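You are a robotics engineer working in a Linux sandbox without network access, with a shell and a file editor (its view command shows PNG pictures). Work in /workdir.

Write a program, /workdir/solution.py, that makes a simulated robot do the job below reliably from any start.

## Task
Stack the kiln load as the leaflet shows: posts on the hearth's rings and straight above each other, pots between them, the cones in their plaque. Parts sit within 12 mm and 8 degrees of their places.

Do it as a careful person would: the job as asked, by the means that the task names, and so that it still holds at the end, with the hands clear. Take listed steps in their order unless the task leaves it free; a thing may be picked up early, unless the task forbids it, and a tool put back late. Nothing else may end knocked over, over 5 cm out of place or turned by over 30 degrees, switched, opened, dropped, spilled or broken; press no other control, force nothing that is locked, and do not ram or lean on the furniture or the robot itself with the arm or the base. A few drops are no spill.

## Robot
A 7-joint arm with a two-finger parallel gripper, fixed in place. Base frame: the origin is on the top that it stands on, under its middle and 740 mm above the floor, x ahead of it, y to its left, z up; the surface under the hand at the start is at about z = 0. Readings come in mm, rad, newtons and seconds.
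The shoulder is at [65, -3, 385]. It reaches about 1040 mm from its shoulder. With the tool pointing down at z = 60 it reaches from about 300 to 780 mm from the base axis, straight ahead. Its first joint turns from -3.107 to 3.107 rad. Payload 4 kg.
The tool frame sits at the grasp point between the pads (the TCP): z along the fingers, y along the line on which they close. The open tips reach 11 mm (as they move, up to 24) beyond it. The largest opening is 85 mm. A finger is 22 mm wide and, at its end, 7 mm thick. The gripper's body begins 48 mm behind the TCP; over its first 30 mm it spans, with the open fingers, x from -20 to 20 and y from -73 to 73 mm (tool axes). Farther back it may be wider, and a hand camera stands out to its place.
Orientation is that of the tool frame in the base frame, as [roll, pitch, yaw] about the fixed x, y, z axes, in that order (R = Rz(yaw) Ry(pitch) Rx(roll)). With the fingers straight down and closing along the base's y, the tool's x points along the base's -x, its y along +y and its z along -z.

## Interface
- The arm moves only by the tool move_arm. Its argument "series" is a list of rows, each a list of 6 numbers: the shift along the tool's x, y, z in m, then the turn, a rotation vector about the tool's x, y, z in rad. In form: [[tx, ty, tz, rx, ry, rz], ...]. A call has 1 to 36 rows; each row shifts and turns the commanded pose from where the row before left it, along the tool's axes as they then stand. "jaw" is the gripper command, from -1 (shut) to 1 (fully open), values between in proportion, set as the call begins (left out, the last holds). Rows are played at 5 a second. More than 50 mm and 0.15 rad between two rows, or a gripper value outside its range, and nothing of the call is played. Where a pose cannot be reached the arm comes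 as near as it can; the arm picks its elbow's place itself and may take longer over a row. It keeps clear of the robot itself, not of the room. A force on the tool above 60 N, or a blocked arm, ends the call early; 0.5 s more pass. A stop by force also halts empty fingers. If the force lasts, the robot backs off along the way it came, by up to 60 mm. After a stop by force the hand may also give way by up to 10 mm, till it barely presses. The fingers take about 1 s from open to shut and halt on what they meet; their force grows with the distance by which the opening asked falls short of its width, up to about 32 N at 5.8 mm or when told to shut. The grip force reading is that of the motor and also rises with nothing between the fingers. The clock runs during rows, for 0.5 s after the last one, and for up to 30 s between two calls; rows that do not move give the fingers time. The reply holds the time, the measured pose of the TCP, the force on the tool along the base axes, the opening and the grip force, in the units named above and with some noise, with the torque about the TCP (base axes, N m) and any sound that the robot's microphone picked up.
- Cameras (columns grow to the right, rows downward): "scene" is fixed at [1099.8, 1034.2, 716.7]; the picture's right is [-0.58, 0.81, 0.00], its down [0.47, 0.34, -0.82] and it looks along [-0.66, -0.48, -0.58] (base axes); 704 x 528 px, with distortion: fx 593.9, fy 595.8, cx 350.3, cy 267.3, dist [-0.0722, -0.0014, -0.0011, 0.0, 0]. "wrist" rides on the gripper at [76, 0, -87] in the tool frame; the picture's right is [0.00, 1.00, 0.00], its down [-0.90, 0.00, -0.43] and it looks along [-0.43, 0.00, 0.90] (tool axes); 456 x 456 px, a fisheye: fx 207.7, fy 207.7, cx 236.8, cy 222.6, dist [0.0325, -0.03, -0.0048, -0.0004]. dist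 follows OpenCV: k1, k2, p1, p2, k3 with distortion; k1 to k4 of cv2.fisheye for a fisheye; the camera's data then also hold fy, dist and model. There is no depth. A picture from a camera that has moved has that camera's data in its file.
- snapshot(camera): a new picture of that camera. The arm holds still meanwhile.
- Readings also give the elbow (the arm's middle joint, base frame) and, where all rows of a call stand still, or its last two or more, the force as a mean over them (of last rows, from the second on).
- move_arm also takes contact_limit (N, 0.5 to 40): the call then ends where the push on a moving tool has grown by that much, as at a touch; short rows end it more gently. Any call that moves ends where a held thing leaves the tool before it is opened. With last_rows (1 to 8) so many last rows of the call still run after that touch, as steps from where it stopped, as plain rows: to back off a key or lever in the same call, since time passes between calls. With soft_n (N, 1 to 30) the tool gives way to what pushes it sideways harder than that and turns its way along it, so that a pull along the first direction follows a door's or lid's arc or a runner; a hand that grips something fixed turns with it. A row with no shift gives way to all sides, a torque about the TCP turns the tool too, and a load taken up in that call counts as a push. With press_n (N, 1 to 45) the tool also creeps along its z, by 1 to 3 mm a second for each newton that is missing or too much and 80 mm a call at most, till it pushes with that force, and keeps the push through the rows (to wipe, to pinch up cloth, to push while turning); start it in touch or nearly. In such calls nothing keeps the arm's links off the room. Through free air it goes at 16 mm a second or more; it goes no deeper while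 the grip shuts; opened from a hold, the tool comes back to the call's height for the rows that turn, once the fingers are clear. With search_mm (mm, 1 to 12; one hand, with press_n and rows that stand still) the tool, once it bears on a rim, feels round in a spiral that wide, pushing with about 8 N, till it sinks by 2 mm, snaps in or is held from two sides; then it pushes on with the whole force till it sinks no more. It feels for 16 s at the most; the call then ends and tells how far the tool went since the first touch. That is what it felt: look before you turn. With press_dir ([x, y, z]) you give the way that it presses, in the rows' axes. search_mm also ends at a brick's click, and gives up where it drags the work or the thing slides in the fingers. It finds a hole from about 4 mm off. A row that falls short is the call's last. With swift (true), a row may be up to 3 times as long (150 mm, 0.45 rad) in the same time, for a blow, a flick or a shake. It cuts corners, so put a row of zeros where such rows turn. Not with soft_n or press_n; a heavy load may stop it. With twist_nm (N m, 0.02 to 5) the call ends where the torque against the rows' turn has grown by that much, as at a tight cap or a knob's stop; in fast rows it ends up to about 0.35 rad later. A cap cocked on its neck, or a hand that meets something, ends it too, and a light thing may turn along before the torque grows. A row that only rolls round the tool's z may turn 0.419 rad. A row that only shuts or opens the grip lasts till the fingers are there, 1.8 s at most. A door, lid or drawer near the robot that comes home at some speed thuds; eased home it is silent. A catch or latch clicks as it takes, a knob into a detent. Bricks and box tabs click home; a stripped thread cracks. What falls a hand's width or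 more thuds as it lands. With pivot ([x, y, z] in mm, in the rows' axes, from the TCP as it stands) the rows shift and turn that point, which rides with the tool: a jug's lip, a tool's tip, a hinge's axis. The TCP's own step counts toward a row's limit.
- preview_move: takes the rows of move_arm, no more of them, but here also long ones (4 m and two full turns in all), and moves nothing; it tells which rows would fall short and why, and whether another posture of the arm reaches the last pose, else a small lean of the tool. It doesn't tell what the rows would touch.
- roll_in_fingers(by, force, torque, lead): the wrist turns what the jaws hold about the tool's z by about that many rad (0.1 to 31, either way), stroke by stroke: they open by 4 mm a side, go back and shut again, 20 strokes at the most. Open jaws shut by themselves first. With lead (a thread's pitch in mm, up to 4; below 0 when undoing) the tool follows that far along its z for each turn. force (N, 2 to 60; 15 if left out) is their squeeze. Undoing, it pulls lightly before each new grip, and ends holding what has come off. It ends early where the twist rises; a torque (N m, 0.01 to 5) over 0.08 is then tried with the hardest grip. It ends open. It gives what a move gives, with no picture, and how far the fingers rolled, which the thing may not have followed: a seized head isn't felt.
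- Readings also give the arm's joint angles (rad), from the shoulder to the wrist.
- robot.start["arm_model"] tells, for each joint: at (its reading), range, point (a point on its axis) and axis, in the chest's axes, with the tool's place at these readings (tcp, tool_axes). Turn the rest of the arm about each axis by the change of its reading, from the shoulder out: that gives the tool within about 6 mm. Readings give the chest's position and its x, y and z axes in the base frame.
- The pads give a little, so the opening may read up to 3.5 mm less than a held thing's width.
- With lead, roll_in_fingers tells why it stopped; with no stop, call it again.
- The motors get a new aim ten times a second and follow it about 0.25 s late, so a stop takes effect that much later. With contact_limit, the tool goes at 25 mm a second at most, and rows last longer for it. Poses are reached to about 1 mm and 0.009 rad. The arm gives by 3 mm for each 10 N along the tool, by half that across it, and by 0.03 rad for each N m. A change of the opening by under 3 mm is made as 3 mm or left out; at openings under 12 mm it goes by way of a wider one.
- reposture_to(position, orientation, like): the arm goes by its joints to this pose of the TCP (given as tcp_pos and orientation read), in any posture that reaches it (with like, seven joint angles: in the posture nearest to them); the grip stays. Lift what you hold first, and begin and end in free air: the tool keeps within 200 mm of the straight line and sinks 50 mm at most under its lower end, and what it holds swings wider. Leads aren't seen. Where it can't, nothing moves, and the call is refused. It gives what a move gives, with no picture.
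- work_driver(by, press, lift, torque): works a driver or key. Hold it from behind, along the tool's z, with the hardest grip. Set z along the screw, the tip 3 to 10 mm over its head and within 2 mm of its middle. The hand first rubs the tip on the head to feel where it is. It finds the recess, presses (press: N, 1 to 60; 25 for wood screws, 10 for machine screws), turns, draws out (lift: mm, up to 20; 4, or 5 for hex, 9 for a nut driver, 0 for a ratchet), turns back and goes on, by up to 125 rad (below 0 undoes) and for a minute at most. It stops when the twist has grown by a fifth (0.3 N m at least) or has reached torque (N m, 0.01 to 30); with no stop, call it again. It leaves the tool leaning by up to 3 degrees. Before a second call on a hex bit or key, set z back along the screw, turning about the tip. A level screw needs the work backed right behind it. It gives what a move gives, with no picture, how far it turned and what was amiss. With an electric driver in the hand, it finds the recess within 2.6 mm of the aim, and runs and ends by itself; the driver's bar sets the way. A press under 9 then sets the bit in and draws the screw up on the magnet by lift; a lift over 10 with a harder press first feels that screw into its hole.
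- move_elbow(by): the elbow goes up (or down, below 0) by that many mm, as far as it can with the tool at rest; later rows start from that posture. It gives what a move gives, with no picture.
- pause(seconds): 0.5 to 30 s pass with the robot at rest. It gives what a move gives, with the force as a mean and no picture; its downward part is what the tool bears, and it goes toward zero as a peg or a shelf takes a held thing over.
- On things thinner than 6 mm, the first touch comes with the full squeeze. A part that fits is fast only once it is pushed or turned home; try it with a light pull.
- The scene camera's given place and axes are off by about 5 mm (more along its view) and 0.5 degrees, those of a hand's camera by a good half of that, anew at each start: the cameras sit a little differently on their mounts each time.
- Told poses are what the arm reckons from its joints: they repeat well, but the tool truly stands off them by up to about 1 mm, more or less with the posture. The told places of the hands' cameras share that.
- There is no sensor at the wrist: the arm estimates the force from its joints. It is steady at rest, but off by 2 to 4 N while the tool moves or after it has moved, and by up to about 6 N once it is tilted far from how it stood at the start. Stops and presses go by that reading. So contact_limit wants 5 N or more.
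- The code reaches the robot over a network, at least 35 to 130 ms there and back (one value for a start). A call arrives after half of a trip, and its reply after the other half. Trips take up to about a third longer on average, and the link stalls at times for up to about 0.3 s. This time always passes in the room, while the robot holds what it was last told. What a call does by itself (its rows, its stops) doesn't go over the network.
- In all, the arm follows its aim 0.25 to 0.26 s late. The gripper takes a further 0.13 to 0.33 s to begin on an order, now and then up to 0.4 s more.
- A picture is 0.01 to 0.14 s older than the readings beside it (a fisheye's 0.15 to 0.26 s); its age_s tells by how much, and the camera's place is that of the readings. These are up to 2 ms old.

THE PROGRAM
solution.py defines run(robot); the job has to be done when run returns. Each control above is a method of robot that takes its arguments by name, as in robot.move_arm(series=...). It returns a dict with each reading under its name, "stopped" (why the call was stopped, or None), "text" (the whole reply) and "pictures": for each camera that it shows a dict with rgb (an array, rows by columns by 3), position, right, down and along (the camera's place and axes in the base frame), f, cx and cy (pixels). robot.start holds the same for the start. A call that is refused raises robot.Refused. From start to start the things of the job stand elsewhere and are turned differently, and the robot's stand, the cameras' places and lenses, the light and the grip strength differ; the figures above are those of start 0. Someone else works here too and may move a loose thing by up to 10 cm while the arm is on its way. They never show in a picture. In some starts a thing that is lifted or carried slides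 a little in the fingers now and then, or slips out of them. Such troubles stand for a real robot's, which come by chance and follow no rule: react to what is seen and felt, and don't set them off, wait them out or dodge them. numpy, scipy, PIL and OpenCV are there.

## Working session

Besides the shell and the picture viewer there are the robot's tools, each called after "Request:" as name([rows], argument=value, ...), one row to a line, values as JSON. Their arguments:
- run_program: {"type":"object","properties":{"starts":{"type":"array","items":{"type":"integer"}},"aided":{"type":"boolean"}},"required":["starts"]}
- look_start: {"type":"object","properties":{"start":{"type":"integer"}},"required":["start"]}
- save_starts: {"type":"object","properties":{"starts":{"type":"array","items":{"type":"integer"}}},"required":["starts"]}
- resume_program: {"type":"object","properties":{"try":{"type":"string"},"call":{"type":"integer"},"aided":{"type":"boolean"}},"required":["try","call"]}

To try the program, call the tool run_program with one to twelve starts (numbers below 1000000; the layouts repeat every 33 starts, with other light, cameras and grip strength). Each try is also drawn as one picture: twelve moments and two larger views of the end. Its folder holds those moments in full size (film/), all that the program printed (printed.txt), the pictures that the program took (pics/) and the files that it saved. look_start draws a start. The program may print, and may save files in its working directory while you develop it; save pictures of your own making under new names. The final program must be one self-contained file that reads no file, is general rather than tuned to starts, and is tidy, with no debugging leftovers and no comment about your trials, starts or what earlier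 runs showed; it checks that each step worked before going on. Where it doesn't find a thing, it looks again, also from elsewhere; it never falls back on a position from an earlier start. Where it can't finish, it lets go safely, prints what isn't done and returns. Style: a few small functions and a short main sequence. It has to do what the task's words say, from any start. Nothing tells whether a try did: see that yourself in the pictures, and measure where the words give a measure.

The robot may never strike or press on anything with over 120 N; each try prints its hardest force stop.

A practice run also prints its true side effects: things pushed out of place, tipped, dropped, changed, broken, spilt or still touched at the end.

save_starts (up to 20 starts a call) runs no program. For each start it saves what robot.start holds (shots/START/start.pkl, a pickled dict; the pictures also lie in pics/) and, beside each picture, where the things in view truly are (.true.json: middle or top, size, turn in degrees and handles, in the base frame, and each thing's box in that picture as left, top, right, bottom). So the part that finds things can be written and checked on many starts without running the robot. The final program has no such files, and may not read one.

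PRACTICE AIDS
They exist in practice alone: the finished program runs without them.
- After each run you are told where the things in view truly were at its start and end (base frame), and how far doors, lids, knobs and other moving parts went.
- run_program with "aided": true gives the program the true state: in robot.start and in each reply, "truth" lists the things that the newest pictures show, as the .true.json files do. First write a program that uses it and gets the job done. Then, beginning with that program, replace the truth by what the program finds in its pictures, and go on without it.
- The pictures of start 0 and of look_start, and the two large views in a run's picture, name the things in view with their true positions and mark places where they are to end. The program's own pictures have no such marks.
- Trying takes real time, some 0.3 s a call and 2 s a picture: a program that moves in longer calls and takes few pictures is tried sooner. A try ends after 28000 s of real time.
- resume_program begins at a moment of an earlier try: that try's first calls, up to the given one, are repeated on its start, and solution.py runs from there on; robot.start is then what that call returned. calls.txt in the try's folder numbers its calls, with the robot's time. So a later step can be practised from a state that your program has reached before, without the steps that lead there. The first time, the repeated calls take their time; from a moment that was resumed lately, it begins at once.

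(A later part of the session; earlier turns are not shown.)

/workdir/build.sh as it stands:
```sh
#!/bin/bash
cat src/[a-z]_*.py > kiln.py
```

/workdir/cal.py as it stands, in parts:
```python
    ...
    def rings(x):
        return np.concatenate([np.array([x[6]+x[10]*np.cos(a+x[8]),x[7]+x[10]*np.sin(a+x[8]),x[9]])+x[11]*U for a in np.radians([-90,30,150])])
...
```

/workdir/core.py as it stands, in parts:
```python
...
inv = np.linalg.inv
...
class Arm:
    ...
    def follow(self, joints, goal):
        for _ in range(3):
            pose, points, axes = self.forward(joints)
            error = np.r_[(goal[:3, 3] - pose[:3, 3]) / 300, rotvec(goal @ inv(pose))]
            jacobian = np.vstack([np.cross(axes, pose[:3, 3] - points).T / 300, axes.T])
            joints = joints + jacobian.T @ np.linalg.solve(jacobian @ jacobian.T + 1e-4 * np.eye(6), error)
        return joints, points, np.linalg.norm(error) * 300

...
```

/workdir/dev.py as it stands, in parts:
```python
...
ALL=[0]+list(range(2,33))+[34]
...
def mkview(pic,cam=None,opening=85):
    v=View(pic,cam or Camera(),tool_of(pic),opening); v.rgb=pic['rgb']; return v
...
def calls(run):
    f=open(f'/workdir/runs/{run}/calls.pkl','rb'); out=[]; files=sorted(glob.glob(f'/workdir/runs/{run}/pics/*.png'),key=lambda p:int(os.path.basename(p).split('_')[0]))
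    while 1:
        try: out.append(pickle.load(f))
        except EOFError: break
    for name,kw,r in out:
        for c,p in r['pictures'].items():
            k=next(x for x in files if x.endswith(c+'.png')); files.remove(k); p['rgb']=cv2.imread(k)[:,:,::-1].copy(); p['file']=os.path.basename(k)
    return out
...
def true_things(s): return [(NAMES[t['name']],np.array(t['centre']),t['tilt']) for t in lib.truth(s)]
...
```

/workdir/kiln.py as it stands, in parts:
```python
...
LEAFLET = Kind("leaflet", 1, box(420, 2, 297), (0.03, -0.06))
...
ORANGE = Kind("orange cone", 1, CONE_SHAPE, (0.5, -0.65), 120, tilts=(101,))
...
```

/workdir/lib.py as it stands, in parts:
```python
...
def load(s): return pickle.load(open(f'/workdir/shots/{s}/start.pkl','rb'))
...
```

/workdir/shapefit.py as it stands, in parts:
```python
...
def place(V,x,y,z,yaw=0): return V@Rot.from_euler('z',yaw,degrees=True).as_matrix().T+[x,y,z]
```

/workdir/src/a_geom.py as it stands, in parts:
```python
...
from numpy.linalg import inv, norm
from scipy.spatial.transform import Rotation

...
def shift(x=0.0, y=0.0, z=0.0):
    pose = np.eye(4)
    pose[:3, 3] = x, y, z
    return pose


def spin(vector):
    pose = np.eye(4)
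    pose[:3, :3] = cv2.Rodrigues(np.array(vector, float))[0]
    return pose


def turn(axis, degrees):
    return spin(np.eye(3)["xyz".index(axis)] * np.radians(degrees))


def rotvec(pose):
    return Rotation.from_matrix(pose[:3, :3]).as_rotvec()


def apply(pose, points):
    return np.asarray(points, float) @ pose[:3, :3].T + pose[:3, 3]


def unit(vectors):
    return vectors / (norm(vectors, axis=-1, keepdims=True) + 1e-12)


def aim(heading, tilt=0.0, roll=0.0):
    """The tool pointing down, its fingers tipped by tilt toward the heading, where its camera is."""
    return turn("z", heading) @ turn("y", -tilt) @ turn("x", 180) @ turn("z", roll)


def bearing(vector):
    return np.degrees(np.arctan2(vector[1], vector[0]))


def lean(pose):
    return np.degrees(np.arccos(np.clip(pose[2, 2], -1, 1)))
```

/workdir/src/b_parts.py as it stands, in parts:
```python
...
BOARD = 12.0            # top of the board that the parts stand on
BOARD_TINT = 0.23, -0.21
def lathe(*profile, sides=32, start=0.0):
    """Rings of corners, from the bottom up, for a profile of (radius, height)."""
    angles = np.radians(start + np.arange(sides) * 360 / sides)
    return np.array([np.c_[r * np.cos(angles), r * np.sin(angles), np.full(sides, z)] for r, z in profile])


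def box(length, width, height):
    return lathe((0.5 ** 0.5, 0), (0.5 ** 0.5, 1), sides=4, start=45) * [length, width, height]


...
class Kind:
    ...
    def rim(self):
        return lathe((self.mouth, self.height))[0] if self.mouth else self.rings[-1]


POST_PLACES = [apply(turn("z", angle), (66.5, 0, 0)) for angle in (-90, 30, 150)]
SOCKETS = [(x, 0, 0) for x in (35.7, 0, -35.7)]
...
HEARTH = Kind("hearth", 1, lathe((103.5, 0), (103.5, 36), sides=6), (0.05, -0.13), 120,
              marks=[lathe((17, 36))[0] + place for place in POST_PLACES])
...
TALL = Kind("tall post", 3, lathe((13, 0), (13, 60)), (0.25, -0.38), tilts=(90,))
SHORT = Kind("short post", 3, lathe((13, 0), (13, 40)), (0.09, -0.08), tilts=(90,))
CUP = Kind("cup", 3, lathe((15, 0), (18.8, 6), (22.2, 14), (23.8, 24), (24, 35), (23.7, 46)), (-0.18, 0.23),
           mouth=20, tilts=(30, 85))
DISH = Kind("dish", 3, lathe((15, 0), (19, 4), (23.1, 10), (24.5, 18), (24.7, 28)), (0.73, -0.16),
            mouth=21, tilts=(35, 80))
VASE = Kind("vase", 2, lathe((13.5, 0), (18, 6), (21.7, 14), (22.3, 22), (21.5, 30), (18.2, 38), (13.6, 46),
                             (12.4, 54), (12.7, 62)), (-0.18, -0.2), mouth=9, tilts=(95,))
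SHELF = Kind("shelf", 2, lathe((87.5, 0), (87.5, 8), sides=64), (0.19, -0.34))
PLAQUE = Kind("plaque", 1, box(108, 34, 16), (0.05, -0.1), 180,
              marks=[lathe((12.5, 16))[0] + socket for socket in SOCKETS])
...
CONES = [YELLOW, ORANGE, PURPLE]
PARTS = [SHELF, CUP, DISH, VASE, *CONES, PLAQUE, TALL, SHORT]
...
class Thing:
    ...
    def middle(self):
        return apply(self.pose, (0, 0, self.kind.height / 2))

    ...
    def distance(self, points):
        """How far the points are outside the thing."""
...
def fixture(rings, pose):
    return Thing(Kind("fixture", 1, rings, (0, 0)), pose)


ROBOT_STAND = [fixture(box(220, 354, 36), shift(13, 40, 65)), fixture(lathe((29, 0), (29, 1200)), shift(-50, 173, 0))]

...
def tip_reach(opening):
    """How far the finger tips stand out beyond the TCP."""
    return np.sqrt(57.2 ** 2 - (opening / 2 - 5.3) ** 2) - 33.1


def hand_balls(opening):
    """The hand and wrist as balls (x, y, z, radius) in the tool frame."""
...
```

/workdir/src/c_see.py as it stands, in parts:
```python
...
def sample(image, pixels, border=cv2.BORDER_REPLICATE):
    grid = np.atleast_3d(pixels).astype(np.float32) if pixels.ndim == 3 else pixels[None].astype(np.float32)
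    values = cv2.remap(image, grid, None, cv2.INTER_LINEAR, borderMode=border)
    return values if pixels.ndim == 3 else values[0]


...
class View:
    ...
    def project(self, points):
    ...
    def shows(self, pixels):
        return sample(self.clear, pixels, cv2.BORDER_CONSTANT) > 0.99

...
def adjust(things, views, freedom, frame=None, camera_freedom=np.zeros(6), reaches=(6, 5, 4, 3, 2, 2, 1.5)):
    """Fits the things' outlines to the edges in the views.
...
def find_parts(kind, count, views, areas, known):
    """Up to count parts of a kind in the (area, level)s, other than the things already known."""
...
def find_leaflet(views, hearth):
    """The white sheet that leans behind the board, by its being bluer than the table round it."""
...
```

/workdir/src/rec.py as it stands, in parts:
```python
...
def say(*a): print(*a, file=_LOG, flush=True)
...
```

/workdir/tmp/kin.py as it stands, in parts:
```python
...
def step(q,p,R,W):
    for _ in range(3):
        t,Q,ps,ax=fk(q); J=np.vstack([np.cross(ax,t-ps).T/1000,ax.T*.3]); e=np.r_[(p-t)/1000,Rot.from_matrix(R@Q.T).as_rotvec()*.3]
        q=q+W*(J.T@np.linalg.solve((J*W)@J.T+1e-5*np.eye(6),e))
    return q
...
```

View /workdir/tmp/a.png

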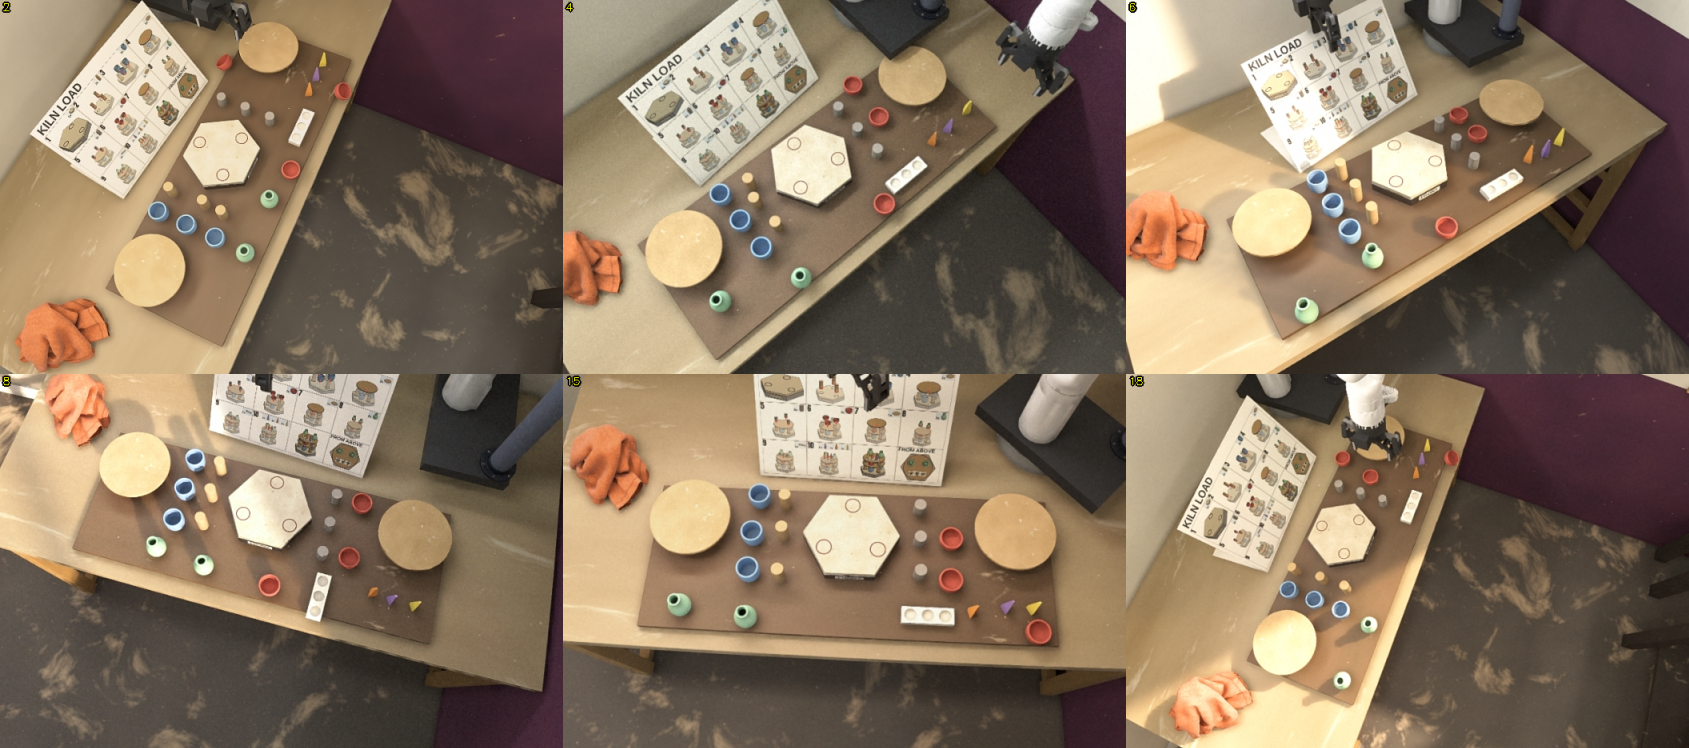

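```bash
cd /workdir && cat > src/d_arm.py <<'E'


# ---------------------------------------------------------------- the arm

class Trouble(Exception):
    """A step did not work out."""


def between(a, b, step=45.0, long_way=False):
    """Poses a row apart on the straight way from a to b; the turn about the vertical may go the long way round."""
    quat = Rotation.from_matrix(b[:3, :3] @ a[:3, :3].T).as_quat(canonical=True)
    yaw = 2 * np.arctan2(quat[2], quat[3])
    tip = rotvec(spin([0, 0, -yaw]) @ b @ inv(a))
    yaw -= long_way * np.copysign(2 * np.pi, yaw)
    way = b[:3, 3] - a[:3, 3]
    count = int(max(norm(way), np.hypot(yaw, norm(tip)) / 0.003) / step) + 1
    return [shift(*part * way) @ turned(a, spin([0, 0, part * yaw]) @ spin(part * tip))
            for part in np.arange(1, count + 1) / count]


def through(poses, step=45.0):
    return [pose for a, b in zip(poses, poses[1:]) for pose in between(a, b, step)]


class Arm:
    """Moves the arm, and foretells how its joints will follow."""

    def __init__(self, robot):
        self.robot, self.reading, model = robot, robot.start, robot.start["arm_model"]
        self.zero, self.limits = np.array(model["at"]), np.array(model["range"])
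        self.points, self.axes = np.add(model["point"], robot.start["chest position"]), unit(np.array(model["axis"]))
        self.tool = shift(*np.add(model["tcp"], robot.start["chest position"]))
        self.tool[:3, :3] = np.transpose(model["tool_axes"])
        self.pose = self.measured

    @property
    def measured(self):
        return shift(*self.reading["tcp_pos"]) @ spin(Rotation.from_euler("xyz", self.reading["orientation"]).as_rotvec())

    @property
    def joints(self):
        return np.array(self.reading["joint angles"])

    @property
    def width(self):
        return self.reading["gripper_width"]

    def slack(self, joints):
        return np.minimum(joints - self.limits[:, 0], self.limits[:, 1] - joints).min(-1)

    def postures(self, poses):
        """Roughly the joint angles for these tool poses, with the elbow up."""
        upper, fore, hand = norm(np.diff([*self.points[1::2], self.tool[:3, 3]], axis=0), axis=1)
        x, y, z = (poses[:, :3, 3] - hand * poses[:, :3, 2] - [*self.points[0, :2], self.points[1, 2]]).T
        elbow = np.arccos(np.clip((x * x + y * y + z * z - upper ** 2 - fore ** 2) / (2 * upper * fore), -1, 1))
        shoulder = np.arctan2(np.hypot(x, y), z) - np.arctan2(fore * np.sin(elbow), upper + fore * np.cos(elbow))
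        forearm = Rotation.from_euler("ZY", np.c_[np.arctan2(y, x), shoulder + elbow])
        twist, bend, roll = (forearm.inv() * Rotation.from_matrix(poses[:, :3, :3])).as_euler("ZYZ").T
        flip = np.abs(twist) > 2.2
        twist, roll = (np.angle(np.exp(1j * (np.pi * flip - angle))) for angle in (twist, roll - np.pi))
        return np.c_[np.arctan2(y, x), shoulder, 0 * x, elbow, twist, np.where(flip, -bend, bend), roll]

    def forward(self, joints):
        pose, points, axes = np.eye(4), [], []
        for point, axis, angle in zip(self.points, self.axes, joints - self.zero):
            points.append(apply(pose, point))
            axes.append(pose[:3, :3] @ axis)
            pose = pose @ shift(*point) @ spin(axis * angle) @ shift(*-point)
        return pose @ self.tool, np.array(points), np.array(axes)

    def foretell(self, joints, poses, obstacles):
        """The joint angles after following the poses; None if the arm can't, or its links come near an obstacle."""
        links, least = [], min(0.08, self.slack(joints) - 0.01)
        for goal in poses:
            for _ in range(3):
                pose, points, axes = self.forward(joints)
                error = np.r_[(goal[:3, 3] - pose[:3, 3]) / 300, rotvec(goal @ inv(pose))]
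                jacobian = np.vstack([np.cross(axes, pose[:3, 3] - points).T / 300, axes.T])
                joints = joints + jacobian.T @ np.linalg.solve(jacobian @ jacobian.T + 1e-4 * np.eye(6), error)
            if norm(error) > 0.003 or self.slack(joints) < least:
                return None
            links += [*np.linspace(points[2], points[3], 4), *np.linspace(points[3], points[5], 7)]
        return joints if min(obstacle.distance(links).min() for obstacle in obstacles) > 52 else None

    def play(self, poses, opening=None, **options):
        """Runs through the poses and comes to rest; tells why it was stopped, if it was."""
        steps = [inv(a) @ b for a, b in zip([self.pose] + poses, poses)]
        rows = [np.r_[step[:3, 3] / 1000, rotvec(step)].tolist() for step in steps] + [[0.0] * 6] * (1 + bool(poses))
        if opening is not None:
            options["jaw"] = min(opening / 42.5 - 1, 1.0)
        for first in range(0, len(rows), 36):
            self.reading = self.robot.move_arm(series=rows[first:first + 36], **options)
            if self.reading["stopped"]:
                self.pose = self.measured
                return self.reading["stopped"]
        self.pose = ([self.pose] + poses)[-1]

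    def go(self, *goals, step=45.0, **options):
        """Goes straight through the goals, and makes sure that it has arrived."""
        stopped = self.play(through([self.pose, *goals], step), **options)
        if stopped or apart(self.pose, self.measured) > 8:
            self.pose = self.measured
            raise Trouble(stopped or "the arm fell short")
E
cat > src/e_plan.py <<'E'


# ---------------------------------------------------------------- planning

CARRY_LEVEL = BOARD + VASE.height       # nothing that stands loose on the board is higher
GRIPS = {TALL: [(26, 46, 16)], SHORT: [(26, 28, 14)], CUP: [(48, 34, 14)], DISH: [(49, 22, 13)],
         VASE: [(44, 22, 12), (25, 56, 8)], PLAQUE: [(34, 11, 7)], **dict.fromkeys(CONES, [(17.5, 15, 5.3)])}


@dataclass
class Hold:
    """The tool's pose in a part's frame as the fingers close, and once the part hangs in them."""
    closing: np.ndarray
    carrying: np.ndarray
    width: float
    opening: float


def holds(kind):
    """A shelf is pinched by its rim. The rest is gripped (width, height on the part, finger length beyond that)."""
    if kind is SHELF:
        return [Hold(shift(75, 0, 6) @ aim(180, tilt, roll), shift(78, 0, 4) @ aim(180, 90, roll), 8, 70 - 0.52 * tilt)
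                for tilt, roll in product((90, 62, 55), (90, -90))]
    found = []
    for (width, height, beyond), tilt in product(GRIPS[kind], (0, 15, -15, 30, -30, 45, 60, 75)):
        for heading in (0, 180) if kind in CONES else (0,):
            tool = shift(0, 2.9 * (kind in CONES), height) @ aim(heading, tilt) @ shift(z=beyond - tip_reach(width))
            found.append(Hold(tool, tool, width, width + 16))
    return found


def way_out(grasp):
    """The open hand draws back from a part, then rises to where its camera sees it well."""
    near = grasp @ shift(z=-40)
    return [near, shift(z=45) @ near]


def gaps(poses, balls, obstacles):
    """The gap between the balls and each obstacle (first axis) at each of the tool's poses; 99 if it is wide."""
    points = (poses[..., :3, :3] @ balls[:, :3].T + poses[..., :3, 3:]).swapaxes(-1, -2)
    low, high = (pick(points.reshape(-1, 3) + sign * 65, axis=0) for pick, sign in ((np.min, -1), (np.max, 1)))
    found = np.full((len(obstacles), *poses.shape[:-2]), 99.0)
    for i, obstacle in enumerate(obstacles):
        if (obstacle.corners.max(0) > low).all() and (obstacle.corners.min(0) < high).all():
            found[i] = (obstacle.distance(points) - balls[:, 3]).min(-1)
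    return found


def grasp_costs(arm, grasps, opening, obstacles):
    """How awkward each grasp is, for the joints and for what stands round it; infinite if it won't do."""
    ways = np.array([[grasp, grasp @ shift(z=-20), *way_out(grasp), shift(z=25) @ grasp, shift(z=50) @ grasp]
                     for grasp in grasps])
    slack = arm.slack(arm.postures(ways.reshape(-1, 4, 4))).reshape(len(grasps), -1).min(1)
    costs, usable = np.full(len(grasps), np.inf), slack > 0.1
    if usable.any():
        room = gaps(ways[usable], hand_balls(opening), obstacles).min(-1)
        costs[usable] = np.where(room.min(0) > 0.5, (np.maximum(14 - room, 0) ** 2).sum(0), np.inf)
    return costs + 150 * np.maximum(0.6 - slack, 0) + 25 * (1 + grasps[:, 2, 2])


def load_balls(opening, kind=None, carrying=None):
    """The hand and the part that it carries."""
    corners = apply(inv(carrying), kind.rings[:, ::max(1, kind.rings.shape[1] // 16)].reshape(-1, 3)) if kind else []
    return np.array([*hand_balls(opening), *((*corner, 0) for corner in corners)])


def steeper(pose, tilt):
    """The pose with the fingers no more than tilt from straight down."""
    excess = max(0, 180 - lean(pose) - tilt)
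    return turned(pose, spin(unit(np.cross(pose[:3, 2], (0, 0, -1))) * np.radians(excess)))


def route(arm, joints, start, goal, balls, obstacles):
    """A way up from start, over everything and down to the goal, with the joint angles there; or None."""
    for tilt, long_way in product((90, 45, 20), (False, True)):
        poses = [start, *between(start, goal, 35, long_way)]
        from_ends = np.minimum(np.arange(len(poses)), np.arange(len(poses))[::-1])
        poses = np.array([steeper(pose, max(tilt, 100 - 12 * count)) for pose, count in zip(poses, from_ends)])
        lowest = (poses[:, 2, :3] @ balls[:, :3].T - balls[:, 3]).min(1) + poses[:, 2, 3]
        poses[:, 2, 3] += np.maximum(CARRY_LEVEL + 15 - lowest, 0)
        tight = np.arange(len(poses))
        while len(tight := tight[gaps(poses[tight], balls, obstacles).min(0) < 20]) and poses[:, 2, 3].max() < 450:
            poses[tight, 2, 3] += 12
        heights = maximum_filter1d(poses[:, 2, 3], 3)
        poses[:, 2, 3] = np.minimum(np.maximum.accumulate(heights), np.maximum.accumulate(heights[::-1])[::-1])
        way = [poses[0], *poses, poses[-1], goal]
        end = None if len(tight) else arm.foretell(joints, through([start, *way]), obstacles)
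        if end is not None:
            return way, end
    return None


def lift_off(thing, grasp):
    """Straight up, after drawing the part out from under the robot's stand if it reaches under it."""
    plate, slide = ROBOT_STAND[0], np.zeros(3)
    while plate.distance(thing.corners * [1, 1, 0] + slide + [0, 0, plate.middle[2]]).min() < 10:
        slide[:2] += 5 * unit((thing.middle - plate.middle)[:2])
    return [shift(*slide[:2], rise) @ grasp for rise in (3, 60 if thing.kind is SHELF else 25)]


def plan_move(arm, things, place, scenery, width):
    """The best (thing, hold, grasp, release) by which one of the things can be brought to the place, or None."""
    kind, options = place.kind, []
    turns = np.array([turn("z", yaw) for yaw in np.arange(0, 360, kind.repeat or 5 if kind is SHELF else kind.repeat or 15)])
    for hold in holds(kind):
        releases = place.pose @ turns @ hold.carrying
        release_costs = grasp_costs(arm, releases, hold.width + 12, [each for each in scenery if each not in things])
        for thing in things if np.isfinite(release_costs).any() else []:
            grasps = thing.pose @ turns @ hold.closing
            costs = grasp_costs(arm, grasps, hold.opening, [each for each in scenery if each is not thing])
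            wrists = [arm.postures(poses)[:, 6] for poses in (grasps, releases)]
            total = (costs + 2 * np.abs(wrists[0] - arm.joints[6]))[:, None] + release_costs
            total += 2 * np.abs(wrists[0][:, None] - wrists[1])
            options += [(total[i, j], thing, hold, grasps[i], releases[j]) for i, j in np.argwhere(np.isfinite(total))]
    options.sort(key=lambda option: option[0])
    for index in np.unique(np.geomspace(1, len(options), 40).astype(int)) - 1 if options else []:
        if rehearse(arm, *options[index][1:], scenery, width):
            return options[index][1:]
    return None


def rehearse(arm, thing, hold, grasp, release, scenery, width):
    """Whether the arm gets through the whole move from where it stands."""
    others, (near, hover), lift = [each for each in scenery if each is not thing], way_out(grasp), lift_off(thing, grasp)
    fetch = route(arm, arm.joints, arm.pose, hover, load_balls(max(width, hold.opening)), scenery)
    joints = fetch and arm.foretell(fetch[1], through([hover, near, grasp, *lift]), others)
    if joints is None:
        return False
    carry = route(arm, joints, lift[-1], shift(z=15) @ release, load_balls(hold.width, thing.kind, hold.carrying), others)
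    return carry and arm.foretell(carry[1], through([carry[0][-1], release, *way_out(release)]), others) is not None
E
python3 - <<'E'
import re
s=open('/workdir/src/a_geom.py').read()
s=s.replace("from scipy.spatial","from scipy.ndimage import maximum_filter1d\nfrom scipy.spatial")
s=s.replace('''def rotvec(pose):''','''def turned(pose, rotation):
    """The pose turned on the spot, about the base's axes."""
    return shift(*pose[:3, 3]) @ rotation @ shift(*-pose[:3, 3]) @ pose


def rotvec(pose):''')
s+='''

def apart(a, b):
    """How far two poses differ; a degree counts as 1.5 mm."""
    return max(norm(a[:3, 3] - b[:3, 3]), 1.5 * np.degrees(norm(rotvec(inv(a) @ b))))
'''
open('/workdir/src/a_geom.py','w').write(s)
s=open('/workdir/src/b_parts.py').read()
s=s.replace('''ROBOT_STAND = [fixture(box(220, 354, 36), shift(13, 40, 65)), fixture(lathe((29, 0), (29, 1200)), shift(-50, 173, 0))]''','''ROBOT_STAND = [fixture(box(220, 354, 36), shift(13, 40, 65)), fixture(lathe((29, 0), (29, 1200)), shift(-50, 173, 0)),
               fixture(lathe((55, 0), (55, 440)), shift(60, 0, 0))]
TABLE = fixture(box(4000, 4000, 100), shift(z=-100))


def kiln_load(hearth):
    """The leaflet's steps: each part at its place."""
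    def layer(post, pot, level):
        return ([(post, x, y, level) for x, y, _ in POST_PLACES] + [(pot, -0.79 * x, -0.79 * y, level) for x, y, _ in POST_PLACES]
                + [(SHELF, 0, 0, level + post.height)])

    places = layer(TALL, CUP, 36) + layer(SHORT, DISH, 104)
    places += [(VASE, 44.5, -27.5, 152), (VASE, -44.5, -27.5, 152), (PLAQUE, 0, 43, 152)]
    places += [(cone, x, 43, 160) for cone, (x, _, _) in zip(CONES, SOCKETS)]
    return [Thing(kind, hearth.pose @ shift(*place)) for kind, *place in places]''')
open('/workdir/src/b_parts.py','w').write(s)
E
./build.sh
cat > tmp/layouts.py <<'E'
# builds approximate layouts (for offline planner tests) from saved starts
from dev import *
out={}
for s in ALL:
    d=lib.load(s); T=true_things(s); sv=mkview(d['pictures']['scene'])
    sh=sorted([c for k,c,t in T if k is SHELF],key=lambda c:norm(c[:2]))
    if len(sh)<2: print(s,'shelves',len(sh)); continue
    H=Thing(HEARTH,shift(*(sh[0]+sh[1])[:2]/2,12)@turn('z',bearing(sh[1]-sh[0]))@shift(0,20,0))
    things=[]
    for k,c,tl in T:
        p=shift(*c)@H.pose@shift(*-H.pose[:3,3]) if 0 else shift(*c)@turn('z',bearing(H.pose[:3,0]))
        if tl>5:
            l=apply(inv(H.pose),c); e=[(l[1]+115,(1,0,0)),(215-l[1],(-1,0,0)),(l[0]+440,(0,-1,0)),(440-l[0],(0,1,0))]
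            p=p@spin(np.array(min(e)[1])*np.radians(tl))
        things.append(Thing(k,p@shift(z=-k.height/2)))
    adjust([H]+things,[sv],np.zeros(6),camera_freedom=np.array([6,6,6,.01,.01,.01]),reaches=(8,6,5,4,3,2,2))
    g=apply(H.pose,[(x,y,0) for x in range(-420,421,20) for y in range(-100,200,20)])
    sv.camera.cast=np.median(sample(sv.tints,sv.project(g))[sv.shows(sv.project(g))],0)-BOARD_TINT
    c=apply(H.pose,[(x,y,0) for x in (-500,500) for y in (-220,260)])[:,:2]; area=(c.min(0),c.max(0))
    for k in PARTS:
        n=k.count-sum(t.kind is k for t in things)
        if n:
            f=find_parts(k,n,[sv],[(area,12)],things+[H]); things+=f
            for t in f: t.pose=shift(*t.pose[:2,3],12)@turn('z',bearing(t.pose[:3,0]))
    L=find_leaflet([sv],H)
    print(s,len(things),[(t.kind.name[:3],*apply(inv(H.pose),t.pose[:3,3])[:2].round().astype(int).tolist()) for t in things if t.kind in CONES+[PLAQUE]],apply(inv(H.pose),L.pose[:3,3]).round(),round(bearing((inv(H.pose)@L.pose)[:3,0])),flush=True)
    out[s]=dict(H=H.pose,L=L.pose,things=[(PARTS.index(t.kind),t.pose) for t in things])
pickle.dump(out,open('tmp/layouts.pkl','wb'))
E
time python3 tmp/layouts.py
```

```text
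0 20 [('yel', -382, 143), ('ora', -265, 151), ('pur', -330, 140), ('pla', -151, 181)] [  29. -165.  -12.] -2
2 20 [('yel', -386, 141), ('ora', -275, 140), ('pur', -332, 140), ('pla', -163, 166)] [   8. -184.  -12.] -6
3 20 [('yel', -378, 123), ('ora', -275, 140), ('pur', -332, 140), ('pla', -163, 166)] [  10. -189.  -12.] -8
4 20 [('yel', -404, 134), ('ora', -275, 140), ('pur', -331, 140), ('pla', -163, 165)] [  35. -179.  -12.] 7
5 20 [('yel', -384, 141), ('ora', -273, 141), ('pur', -316, 158), ('pla', -173, 181)] [  32. -194.  -12.] 4
6 20 [('yel', -383, 140), ('ora', -274, 140), ('pur', -323, 150), ('pla', -160, 169)] [  24. -203.  -12.] 10
7 20 [('yel', -385, 140), ('ora', -276, 140), ('pur', -317, 145), ('pla', -164, 166)] [  33. -202.  -12.] 3
8 20 [('yel', -385, 140), ('ora', -284, 135), ('pur', -330, 139), ('pla', -164, 177)] [   4. -178.  -12.] -2
9 20 [('yel', -391, 159), ('ora', -274, 140), ('pur', -333, 141), ('pla', -163, 166)] [  -4. -204.  -12.] -4
10 20 [('yel', -378, 154), ('ora', -275, 140), ('pur', -331, 140), ('pla', -165, 166)] [ -51. -151.  -12.] 2
11 20 [('yel', -386, 140), ('ora', -276, 140), ('pur', -332, 138), ('pla', -154, 184)] [  -0. -200.  -12.] -7
12 20 [('yel', -385, 141), ('ora', -276, 140), ('pur', -333, 139), ('pla', -163, 166)] [  -6. -164.  -12.] -5
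13 20 [('yel', -385, 140), ('ora', -275, 140), ('pur', -331, 139), ('pla', -164, 166)] [  29. -209.  -12.] 16
14 19 [('yel', -380, 143), ('pur', -324, 142), ('pla', -161, 168)] [  39. -194.  -12.] 9
15 20 [('yel', -385, 140), ('ora', -258, 153), ('pur', -331, 139), ('pla', -164, 167)] [   5. -162.  -12.] -1
16 20 [('yel', -385, 141), ('ora', -275, 139), ('pur', -330, 140), ('pla', -165, 166)] [  38. -158.  -12.] 3
17 20 [('yel', -374, 142), ('ora', -263, 142), ('pur', -319, 140), ('pla', -151, 168)] [   1. -195.  -12.] 0
18 20 [('yel', -386, 141), ('ora', -275, 140), ('pur', -333, 140), ('pla', -163, 165)] [ -33. -201.  -12.] 4
19 20 [('yel', -371, 151), ('ora', -265, 149), ('pur', -331, 140), ('pla', -164, 165)] [ 139. -184.  -12.] -9
20 20 [('yel', -384, 140), ('ora', -287, 131), ('pur', -337, 135), ('pla', -155, 169)] [  67. -193.  -12.] 3
21 20 [('yel', -385, 140), ('ora', -275, 140), ('pur', -332, 138), ('pla', -165, 166)] [  12. -209.  -12.] 14
22 20 [('yel', -379, 122), ('ora', -275, 140), ('pur', -330, 140), ('pla', -165, 166)] [ -49. -191.  -12.] -7
23 20 [('yel', -386, 141), ('ora', -276, 140), ('pur', -334, 140), ('pla', -163, 166)] [ -46. -175.  -12.] 0
24 20 [('yel', -385, 141), ('ora', -275, 142), ('pur', -333, 122), ('pla', -165, 165)] [  91. -183.  -12.] 2
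25 20 [('yel', -397, 141), ('ora', -276, 140), ('pur', -328, 142), ('pla', -158, 165)] [  -7. -188.  -12.] -7
26 20 [('yel', -385, 140), ('ora', -275, 140), ('pur', -313, 153), ('pla', -164, 165)] [  33. -193.  -12.] -1
27 20 [('yel', -397, 155), ('ora', -159, -218), ('pur', -330, 140), ('pla', -181, 179)] [ -42. -204.  -12.] 9
28 19 [('yel', -385, 141), ('pur', -314, 143), ('pla', -165, 165)] [ -64. -183.  -12.] 9
29 20 [('yel', -386, 140), ('ora', -276, 140), ('pur', -320, 158), ('pla', -152, 183)] [  16. -178.  -12.] 5
30 20 [('yel', -385, 140), ('ora', -275, 140), ('pur', -347, 154), ('pla', -164, 166)] [  59. -150.  -12.] -4
31 20 [('yel', -402, 123), ('ora', -274, 140), ('pur', -330, 139), ('pla', -168, 168)] [   9. -212.  -12.] -9
32 20 [('yel', -385, 140), ('ora', -275, 140), ('pur', -332, 140), ('pla', -164, 166)] [  55. -203.  -12.] -14
34 20 [('yel', -385, 142), ('ora', -276, 140), ('pur', -312, 146), ('pla', -164, 166)] [ -30. -179.  -12.] 9
real	0m57.904s
user	1m3.060s
sys	0m5.370s
```

```bash
cd /workdir && python3 - <<'E'
s=open('src/e_plan.py').read()
a=s.index('def plan_move(')
s=s[:a]+'''@dataclass
class Move:
    """A part, how it is held, the tool's pose for taking it, and the pose that the part is to get."""
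    thing: Thing
    hold: Hold
    grasp: np.ndarray
    goal: np.ndarray


def rehearse(arm, move, scenery):
    """Whether the arm gets through the whole move from where it stands."""
    others, hold = [each for each in scenery if each is not move.thing], move.hold
    (near, hover), lift, release = way_out(move.grasp), lift_off(move.thing, move.grasp), move.goal @ hold.carrying
    fetch = route(arm, arm.joints, arm.pose, hover, load_balls(max(arm.width, hold.opening)), scenery)
    joints = fetch and arm.foretell(fetch[1], through([hover, near, move.grasp, *lift]), others)
    if joints is None:
        return False
    balls, above = load_balls(hold.width, move.thing.kind, hold.carrying), shift(z=ABOVE) @ release
    carry = route(arm, joints, lift[-1], above, balls, others)
    return carry and arm.foretell(carry[1], through([above, release, *way_out(release)]), others) is not None


def plan_move(arm, things, place, scenery):
    """The least awkward move that brings one of the things to the place, or None."""
    step = place.kind.repeat or (5 if place.kind is SHELF else 15)
    turns, options = np.array([turn("z", yaw) for yaw in np.arange(0, 360, step)]), []
    for hold, thing in product(holds(place.kind), things):
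        others = [each for each in scenery if each is not thing]
        grasps, releases = thing.pose @ turns @ hold.closing, place.pose @ turns @ hold.carrying
        first, last = arm.postures(grasps)[:, 6:], arm.postures(releases)[:, 6]
        costs = 2 * (np.abs(first - arm.joints[6]) + np.abs(last - first))
        costs += grasp_costs(arm, grasps, hold.opening, others)[:, None]
        if np.isfinite(costs).any():
            costs += grasp_costs(arm, releases, hold.width + RELEASE, others)
        options += [(costs[i, j], Move(thing, hold, grasps[i], place.pose @ turns[j])) for i, j in np.argwhere(costs < np.inf)]
    options.sort(key=lambda option: option[0])
    ranks = np.unique(np.geomspace(1, len(options), 40).astype(int)) - 1 if options else []
    say('   options', len(options), [round(o[0]) for o in options[:3]])  # DEV
    return next((options[rank][1] for rank in ranks if rehearse(arm, options[rank][1], scenery)), None)
'''
s=s.replace("GRIPS =","ABOVE = 16.0                            # how high over its place a part is looked at before it is set down\nRELEASE = 12.0                          # how much the fingers open to let go\nGRIPS =")
open('src/e_plan.py','w').write(s)
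E
./build.sh; cat >> build.sh <<'E'
cat src/devsay.py >> kiln.py
E
echo '
def say(*a): pass' > src/devsay.py; ./build.sh
cat > tmp/mock.py <<'E'
import sys,warnings; warnings.filterwarnings('ignore')
from dev import *
import kiln
LAY=pickle.load(open('tmp/layouts.pkl','rb'))
class Mock:
    def __init__(s,n): s.start=lib.load(n)
def world(n):
    d=LAY[n]; H=Thing(HEARTH,d['H']); things=[Thing(PARTS[i],p) for i,p in d['things'] if not(PARTS[i] is ORANGE and apply(inv(H.pose),p[:3,3])[1]<0)]
    if not any(t.kind is ORANGE for t in things): things.append(Thing(ORANGE,H.pose@shift(-275,140,0)))
    fx=[TABLE,*ROBOT_STAND,H,fixture(box(880,330,12),H.pose@shift(0,50,-12)),Thing(LEAFLET,d['L'])]+[fixture(box(70,70,40),t.pose@shift(z=-40)) for t in things if t.kind is SHELF]
    return H,things,fx
def goto(a,way,obs):
    q=a.foretell(a.joints,through([a.pose,*way]),obs); a.reading={**a.reading,'joint angles':q}; a.pose=way[-1]
def elbow(a):
    q=a.joints
    for _ in range(30):
        pose,points,axes=a.forward(q)
        free=np.linalg.svd(np.vstack([np.cross(axes,pose[:3,3]-points).T/300,axes.T]))[2][-1]
        rise=np.cross(axes[:3],points[3]-points[:3])[:,2]@free[:3]
        if abs(rise)<20: break
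        q2=a.foretell(q+free*np.clip(rise/400,-.2,.2),[a.pose],[TABLE])
        if q2 is None: break
        q=q2
    a.reading={**a.reading,'joint angles':q}
def sim(n,verbose=False):
    H,things,fx=world(n); a=Arm(Mock(n)); done=[]; t0=time.time(); notes=[]
    cnt=[0]; old=kiln.rehearse
    def reh(*x): cnt[0]+=1; return old(*x)
    kiln.rehearse=reh
    r=route(a,a.joints,a.pose,H.pose@shift(210,10,260)@aim(45,15),load_balls(85),fx+things); goto(a,r[0],fx)
    for place in kiln_load(H):
        if abs(a.joints[2])>.3: elbow(a)
        cnt[0]=0; t1=time.time()
        m=plan_move(a,[t for t in things if t.kind is place.kind and t not in done],place,fx+things)
        if m is None:
            notes.append(f'FAIL {place.kind.name}'); t=next(t for t in things if t.kind is place.kind and t not in done); t.pose=place.pose; done.append(t); continue
        others=[t for t in fx+things if t is not m.thing]; near,hover=way_out(m.grasp); rel=m.goal@m.hold.carrying
        r=route(a,a.joints,a.pose,hover,load_balls(max(a.width,m.hold.opening)),fx+things); goto(a,r[0],others); lift=lift_off(m.thing,m.grasp)
        goto(a,[near,m.grasp],others); q1=a.joints; goto(a,lift,others)
        r=route(a,a.joints,a.pose,shift(z=ABOVE)@rel,load_balls(m.hold.width,place.kind,m.hold.carrying),others); goto(a,r[0]+[rel],others); q2=a.joints; goto(a,way_out(rel),others)
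        a.reading['gripper_width']=m.hold.width+12
        g1=gaps(np.array([m.grasp,near]),hand_balls(m.hold.opening),others).min(); g2=gaps(np.array([rel,way_out(rel)[0]]),hand_balls(m.hold.width+12),others).min()
        line=f"{place.kind.name} at {m.thing.pose[:2,3].round()} tilt {180-lean(m.grasp):.0f}/{180-lean(rel):.0f} gap {g1:.0f}/{g2:.0f} tries {cnt[0]}"
        if verbose: print(line,f'w {m.hold.width} top {max(p[2,3] for p in r[0]):.0f} n {len(r[0])}',q1,q2,f'{time.time()-t1:.1f}s',flush=True)
        elif cnt[0]>1 or (min(g1,g2)<5 and place.kind not in CONES+[PLAQUE]) or place.kind is SHELF or 180-lean(rel)>40: notes.append(line)
        m.thing.pose=m.goal; done.append(m.thing)
    kiln.rehearse=old
    print(n,f'{time.time()-t0:.0f}s','; '.join(notes),flush=True)
if __name__=='__main__':
    for n in sys.argv[1:]: sim(int(n),len(sys.argv)==2)
E
OMP_NUM_THREADS=1 python3 tmp/mock.py 0
```

```text
tall post at [598. 400.] tilt 0/0 gap 16/31 tries 1 w 26 top 143 n 9 [ 0.74  1.23  0.3   0.86 -0.32  1.08  0.56] [ 0.87  0.87  0.27  1.62 -0.33  0.69  0.61] 0.7s
tall post at [598. 325.] tilt 0/0 gap 31/31 tries 1 w 26 top 143 n 9 [ 0.66  1.13  0.26  1.11 -0.29  0.93  0.68] [ 0.87  1.06  0.22  1.14 -0.23  0.97  0.68] 0.4s
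tall post at [598. 475.] tilt 15/15 gap 15/29 tries 1 w 26 top 190 n 11 [ 0.76  1.17  0.19  1.04 -0.39  0.72  0.61] [ 0.97  0.82  0.11  1.8  -0.44  0.29  0.55] 0.3s
cup at [668. 368.] tilt 15/15 gap 16/16 tries 1 w 48 top 178 n 11 [ 0.62  1.17  0.24  1.09 -0.46  0.68  0.56] [ 1.14  0.94  0.39  1.6  -0.51  0.44  0.02] 0.6s
cup at [745. 252.] tilt 15/15 gap 15/20 tries 1 w 48 top 178 n 15 [ 0.21  1.33 -0.15  0.73 -0.1   0.96  1.13] [ 0.44  0.92 -0.36  1.7   0.05  0.52  1.4 ] 0.5s
cup at [663. 489.] tilt 15/15 gap 22/21 tries 1 w 48 top 166 n 10 [ 0.74  1.34  0.27  0.67 -0.36  0.9   0.26] [ 0.78  0.88  0.14  1.7  -0.41  0.33  0.45] 0.3s
shelf at [100. 380.] tilt 55/90 gap 12/1 tries 3 w 8 top 257 n 38 [ 0.56  1.26 -0.33  1.54 -0.42  1.08  1.04] [ 1.43  1.54 -0.09  2.    1.91  1.8   1.23] 1.7s
short post at [302. 400.] tilt 0/0 gap 15/15 tries 1 w 26 top 182 n 10 [ 0.76  0.97 -0.42  1.78  0.7   0.55  0.74] [ 0.4   0.84 -0.52  1.58  0.52  0.86  0.98] 1.0s
short post at [302. 475.] tilt 0/0 gap 15/15 tries 1 w 26 top 182 n 11 [ 0.96  1.01 -0.23  1.53  0.33  0.64  1.  ] [ 0.66  1.   -0.24  1.1   0.23  1.07  1.19] 0.7s
short post at [302. 325.] tilt 15/15 gap 14/13 tries 1 w 26 top 181 n 9 [ 1.08  0.91 -0.03  1.87  0.47  0.56  0.57] [ 0.98  0.98 -0.03  1.16  0.18  1.23  0.49] 0.3s
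dish at [210. 486.] tilt 0/0 gap 12/11 tries 1 w 49 top 210 n 12 [ 1.28  0.97  0.02  1.63 -0.03  0.54 -0.2 ] [ 0.93  0.94  0.14  1.24 -0.14  0.97 -0.24] 0.7s
dish at [ 82. 601.] tilt 0/0 gap 12/11 tries 1 w 49 top 206 n 16 [ 1.52  1.11 -0.02  1.24  0.02  0.79 -0.24] [ 0.74  0.78 -0.14  1.61  0.14  0.75  0.63] 0.5s
dish at [208. 313.] tilt 15/15 gap 11/10 tries 1 w 49 top 212 n 13 [ 1.14  0.92 -0.03  1.92  0.12  0.56  0.04] [ 0.78  1.03 -0.06  1.08  0.24  1.24  0.65] 0.3s
vase at [610. 591.] tilt 30/30 gap 42/46 tries 1 w 25 top 262 n 13 [ 0.6   1.28 -0.29  0.86 -0.08  0.6   0.73] [ 0.34  0.58 -0.34  1.88 -0.19  0.23  0.64] 0.6s
vase at [706. 574.] tilt 30/30 gap 46/34 tries 1 w 25 top 296 n 15 [ 0.72  1.36  0.04  0.6  -0.12  0.65  0.14] [ 0.05  0.71 -0.71  1.8  -0.1   0.58  1.33] 0.4s
plaque at [299. 581.] tilt 0/0 gap 6/5 tries 1 w 34 top 222 n 17 [ 1.23  1.17  0.11  1.1  -0.13  0.88  0.25] [ 1.06  0.88  0.43  1.25 -0.38  1.08 -0.59] 0.4s
yellow cone at [ 68. 543.] tilt 0/0 gap 11/2 tries 1 w 17.5 top 237 n 18 [ 1.59  1.01  0.07  1.51 -0.1   0.63 -0.59] [ 0.8   0.9   0.01  1.1  -0.01  1.14  0.25] 0.3s
orange cone at [185. 551.] tilt 0/0 gap 11/2 tries 1 w 17.5 top 258 n 14 [ 1.44  1.05  0.17  1.4  -0.23  0.72 -0.96] [ 0.98  0.85  0.26  1.22 -0.22  1.09 -0.71] 0.2s
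purple cone at [120. 540.] tilt 0/0 gap 11/2 tries 1 w 17.5 top 258 n 14 [ 1.57  1.02  0.2   1.49 -0.28  0.66 -1.25] [ 1.02  0.8   0.24  1.33 -0.2   1.03 -0.76] 0.2s
0 11s FAIL shelf
```

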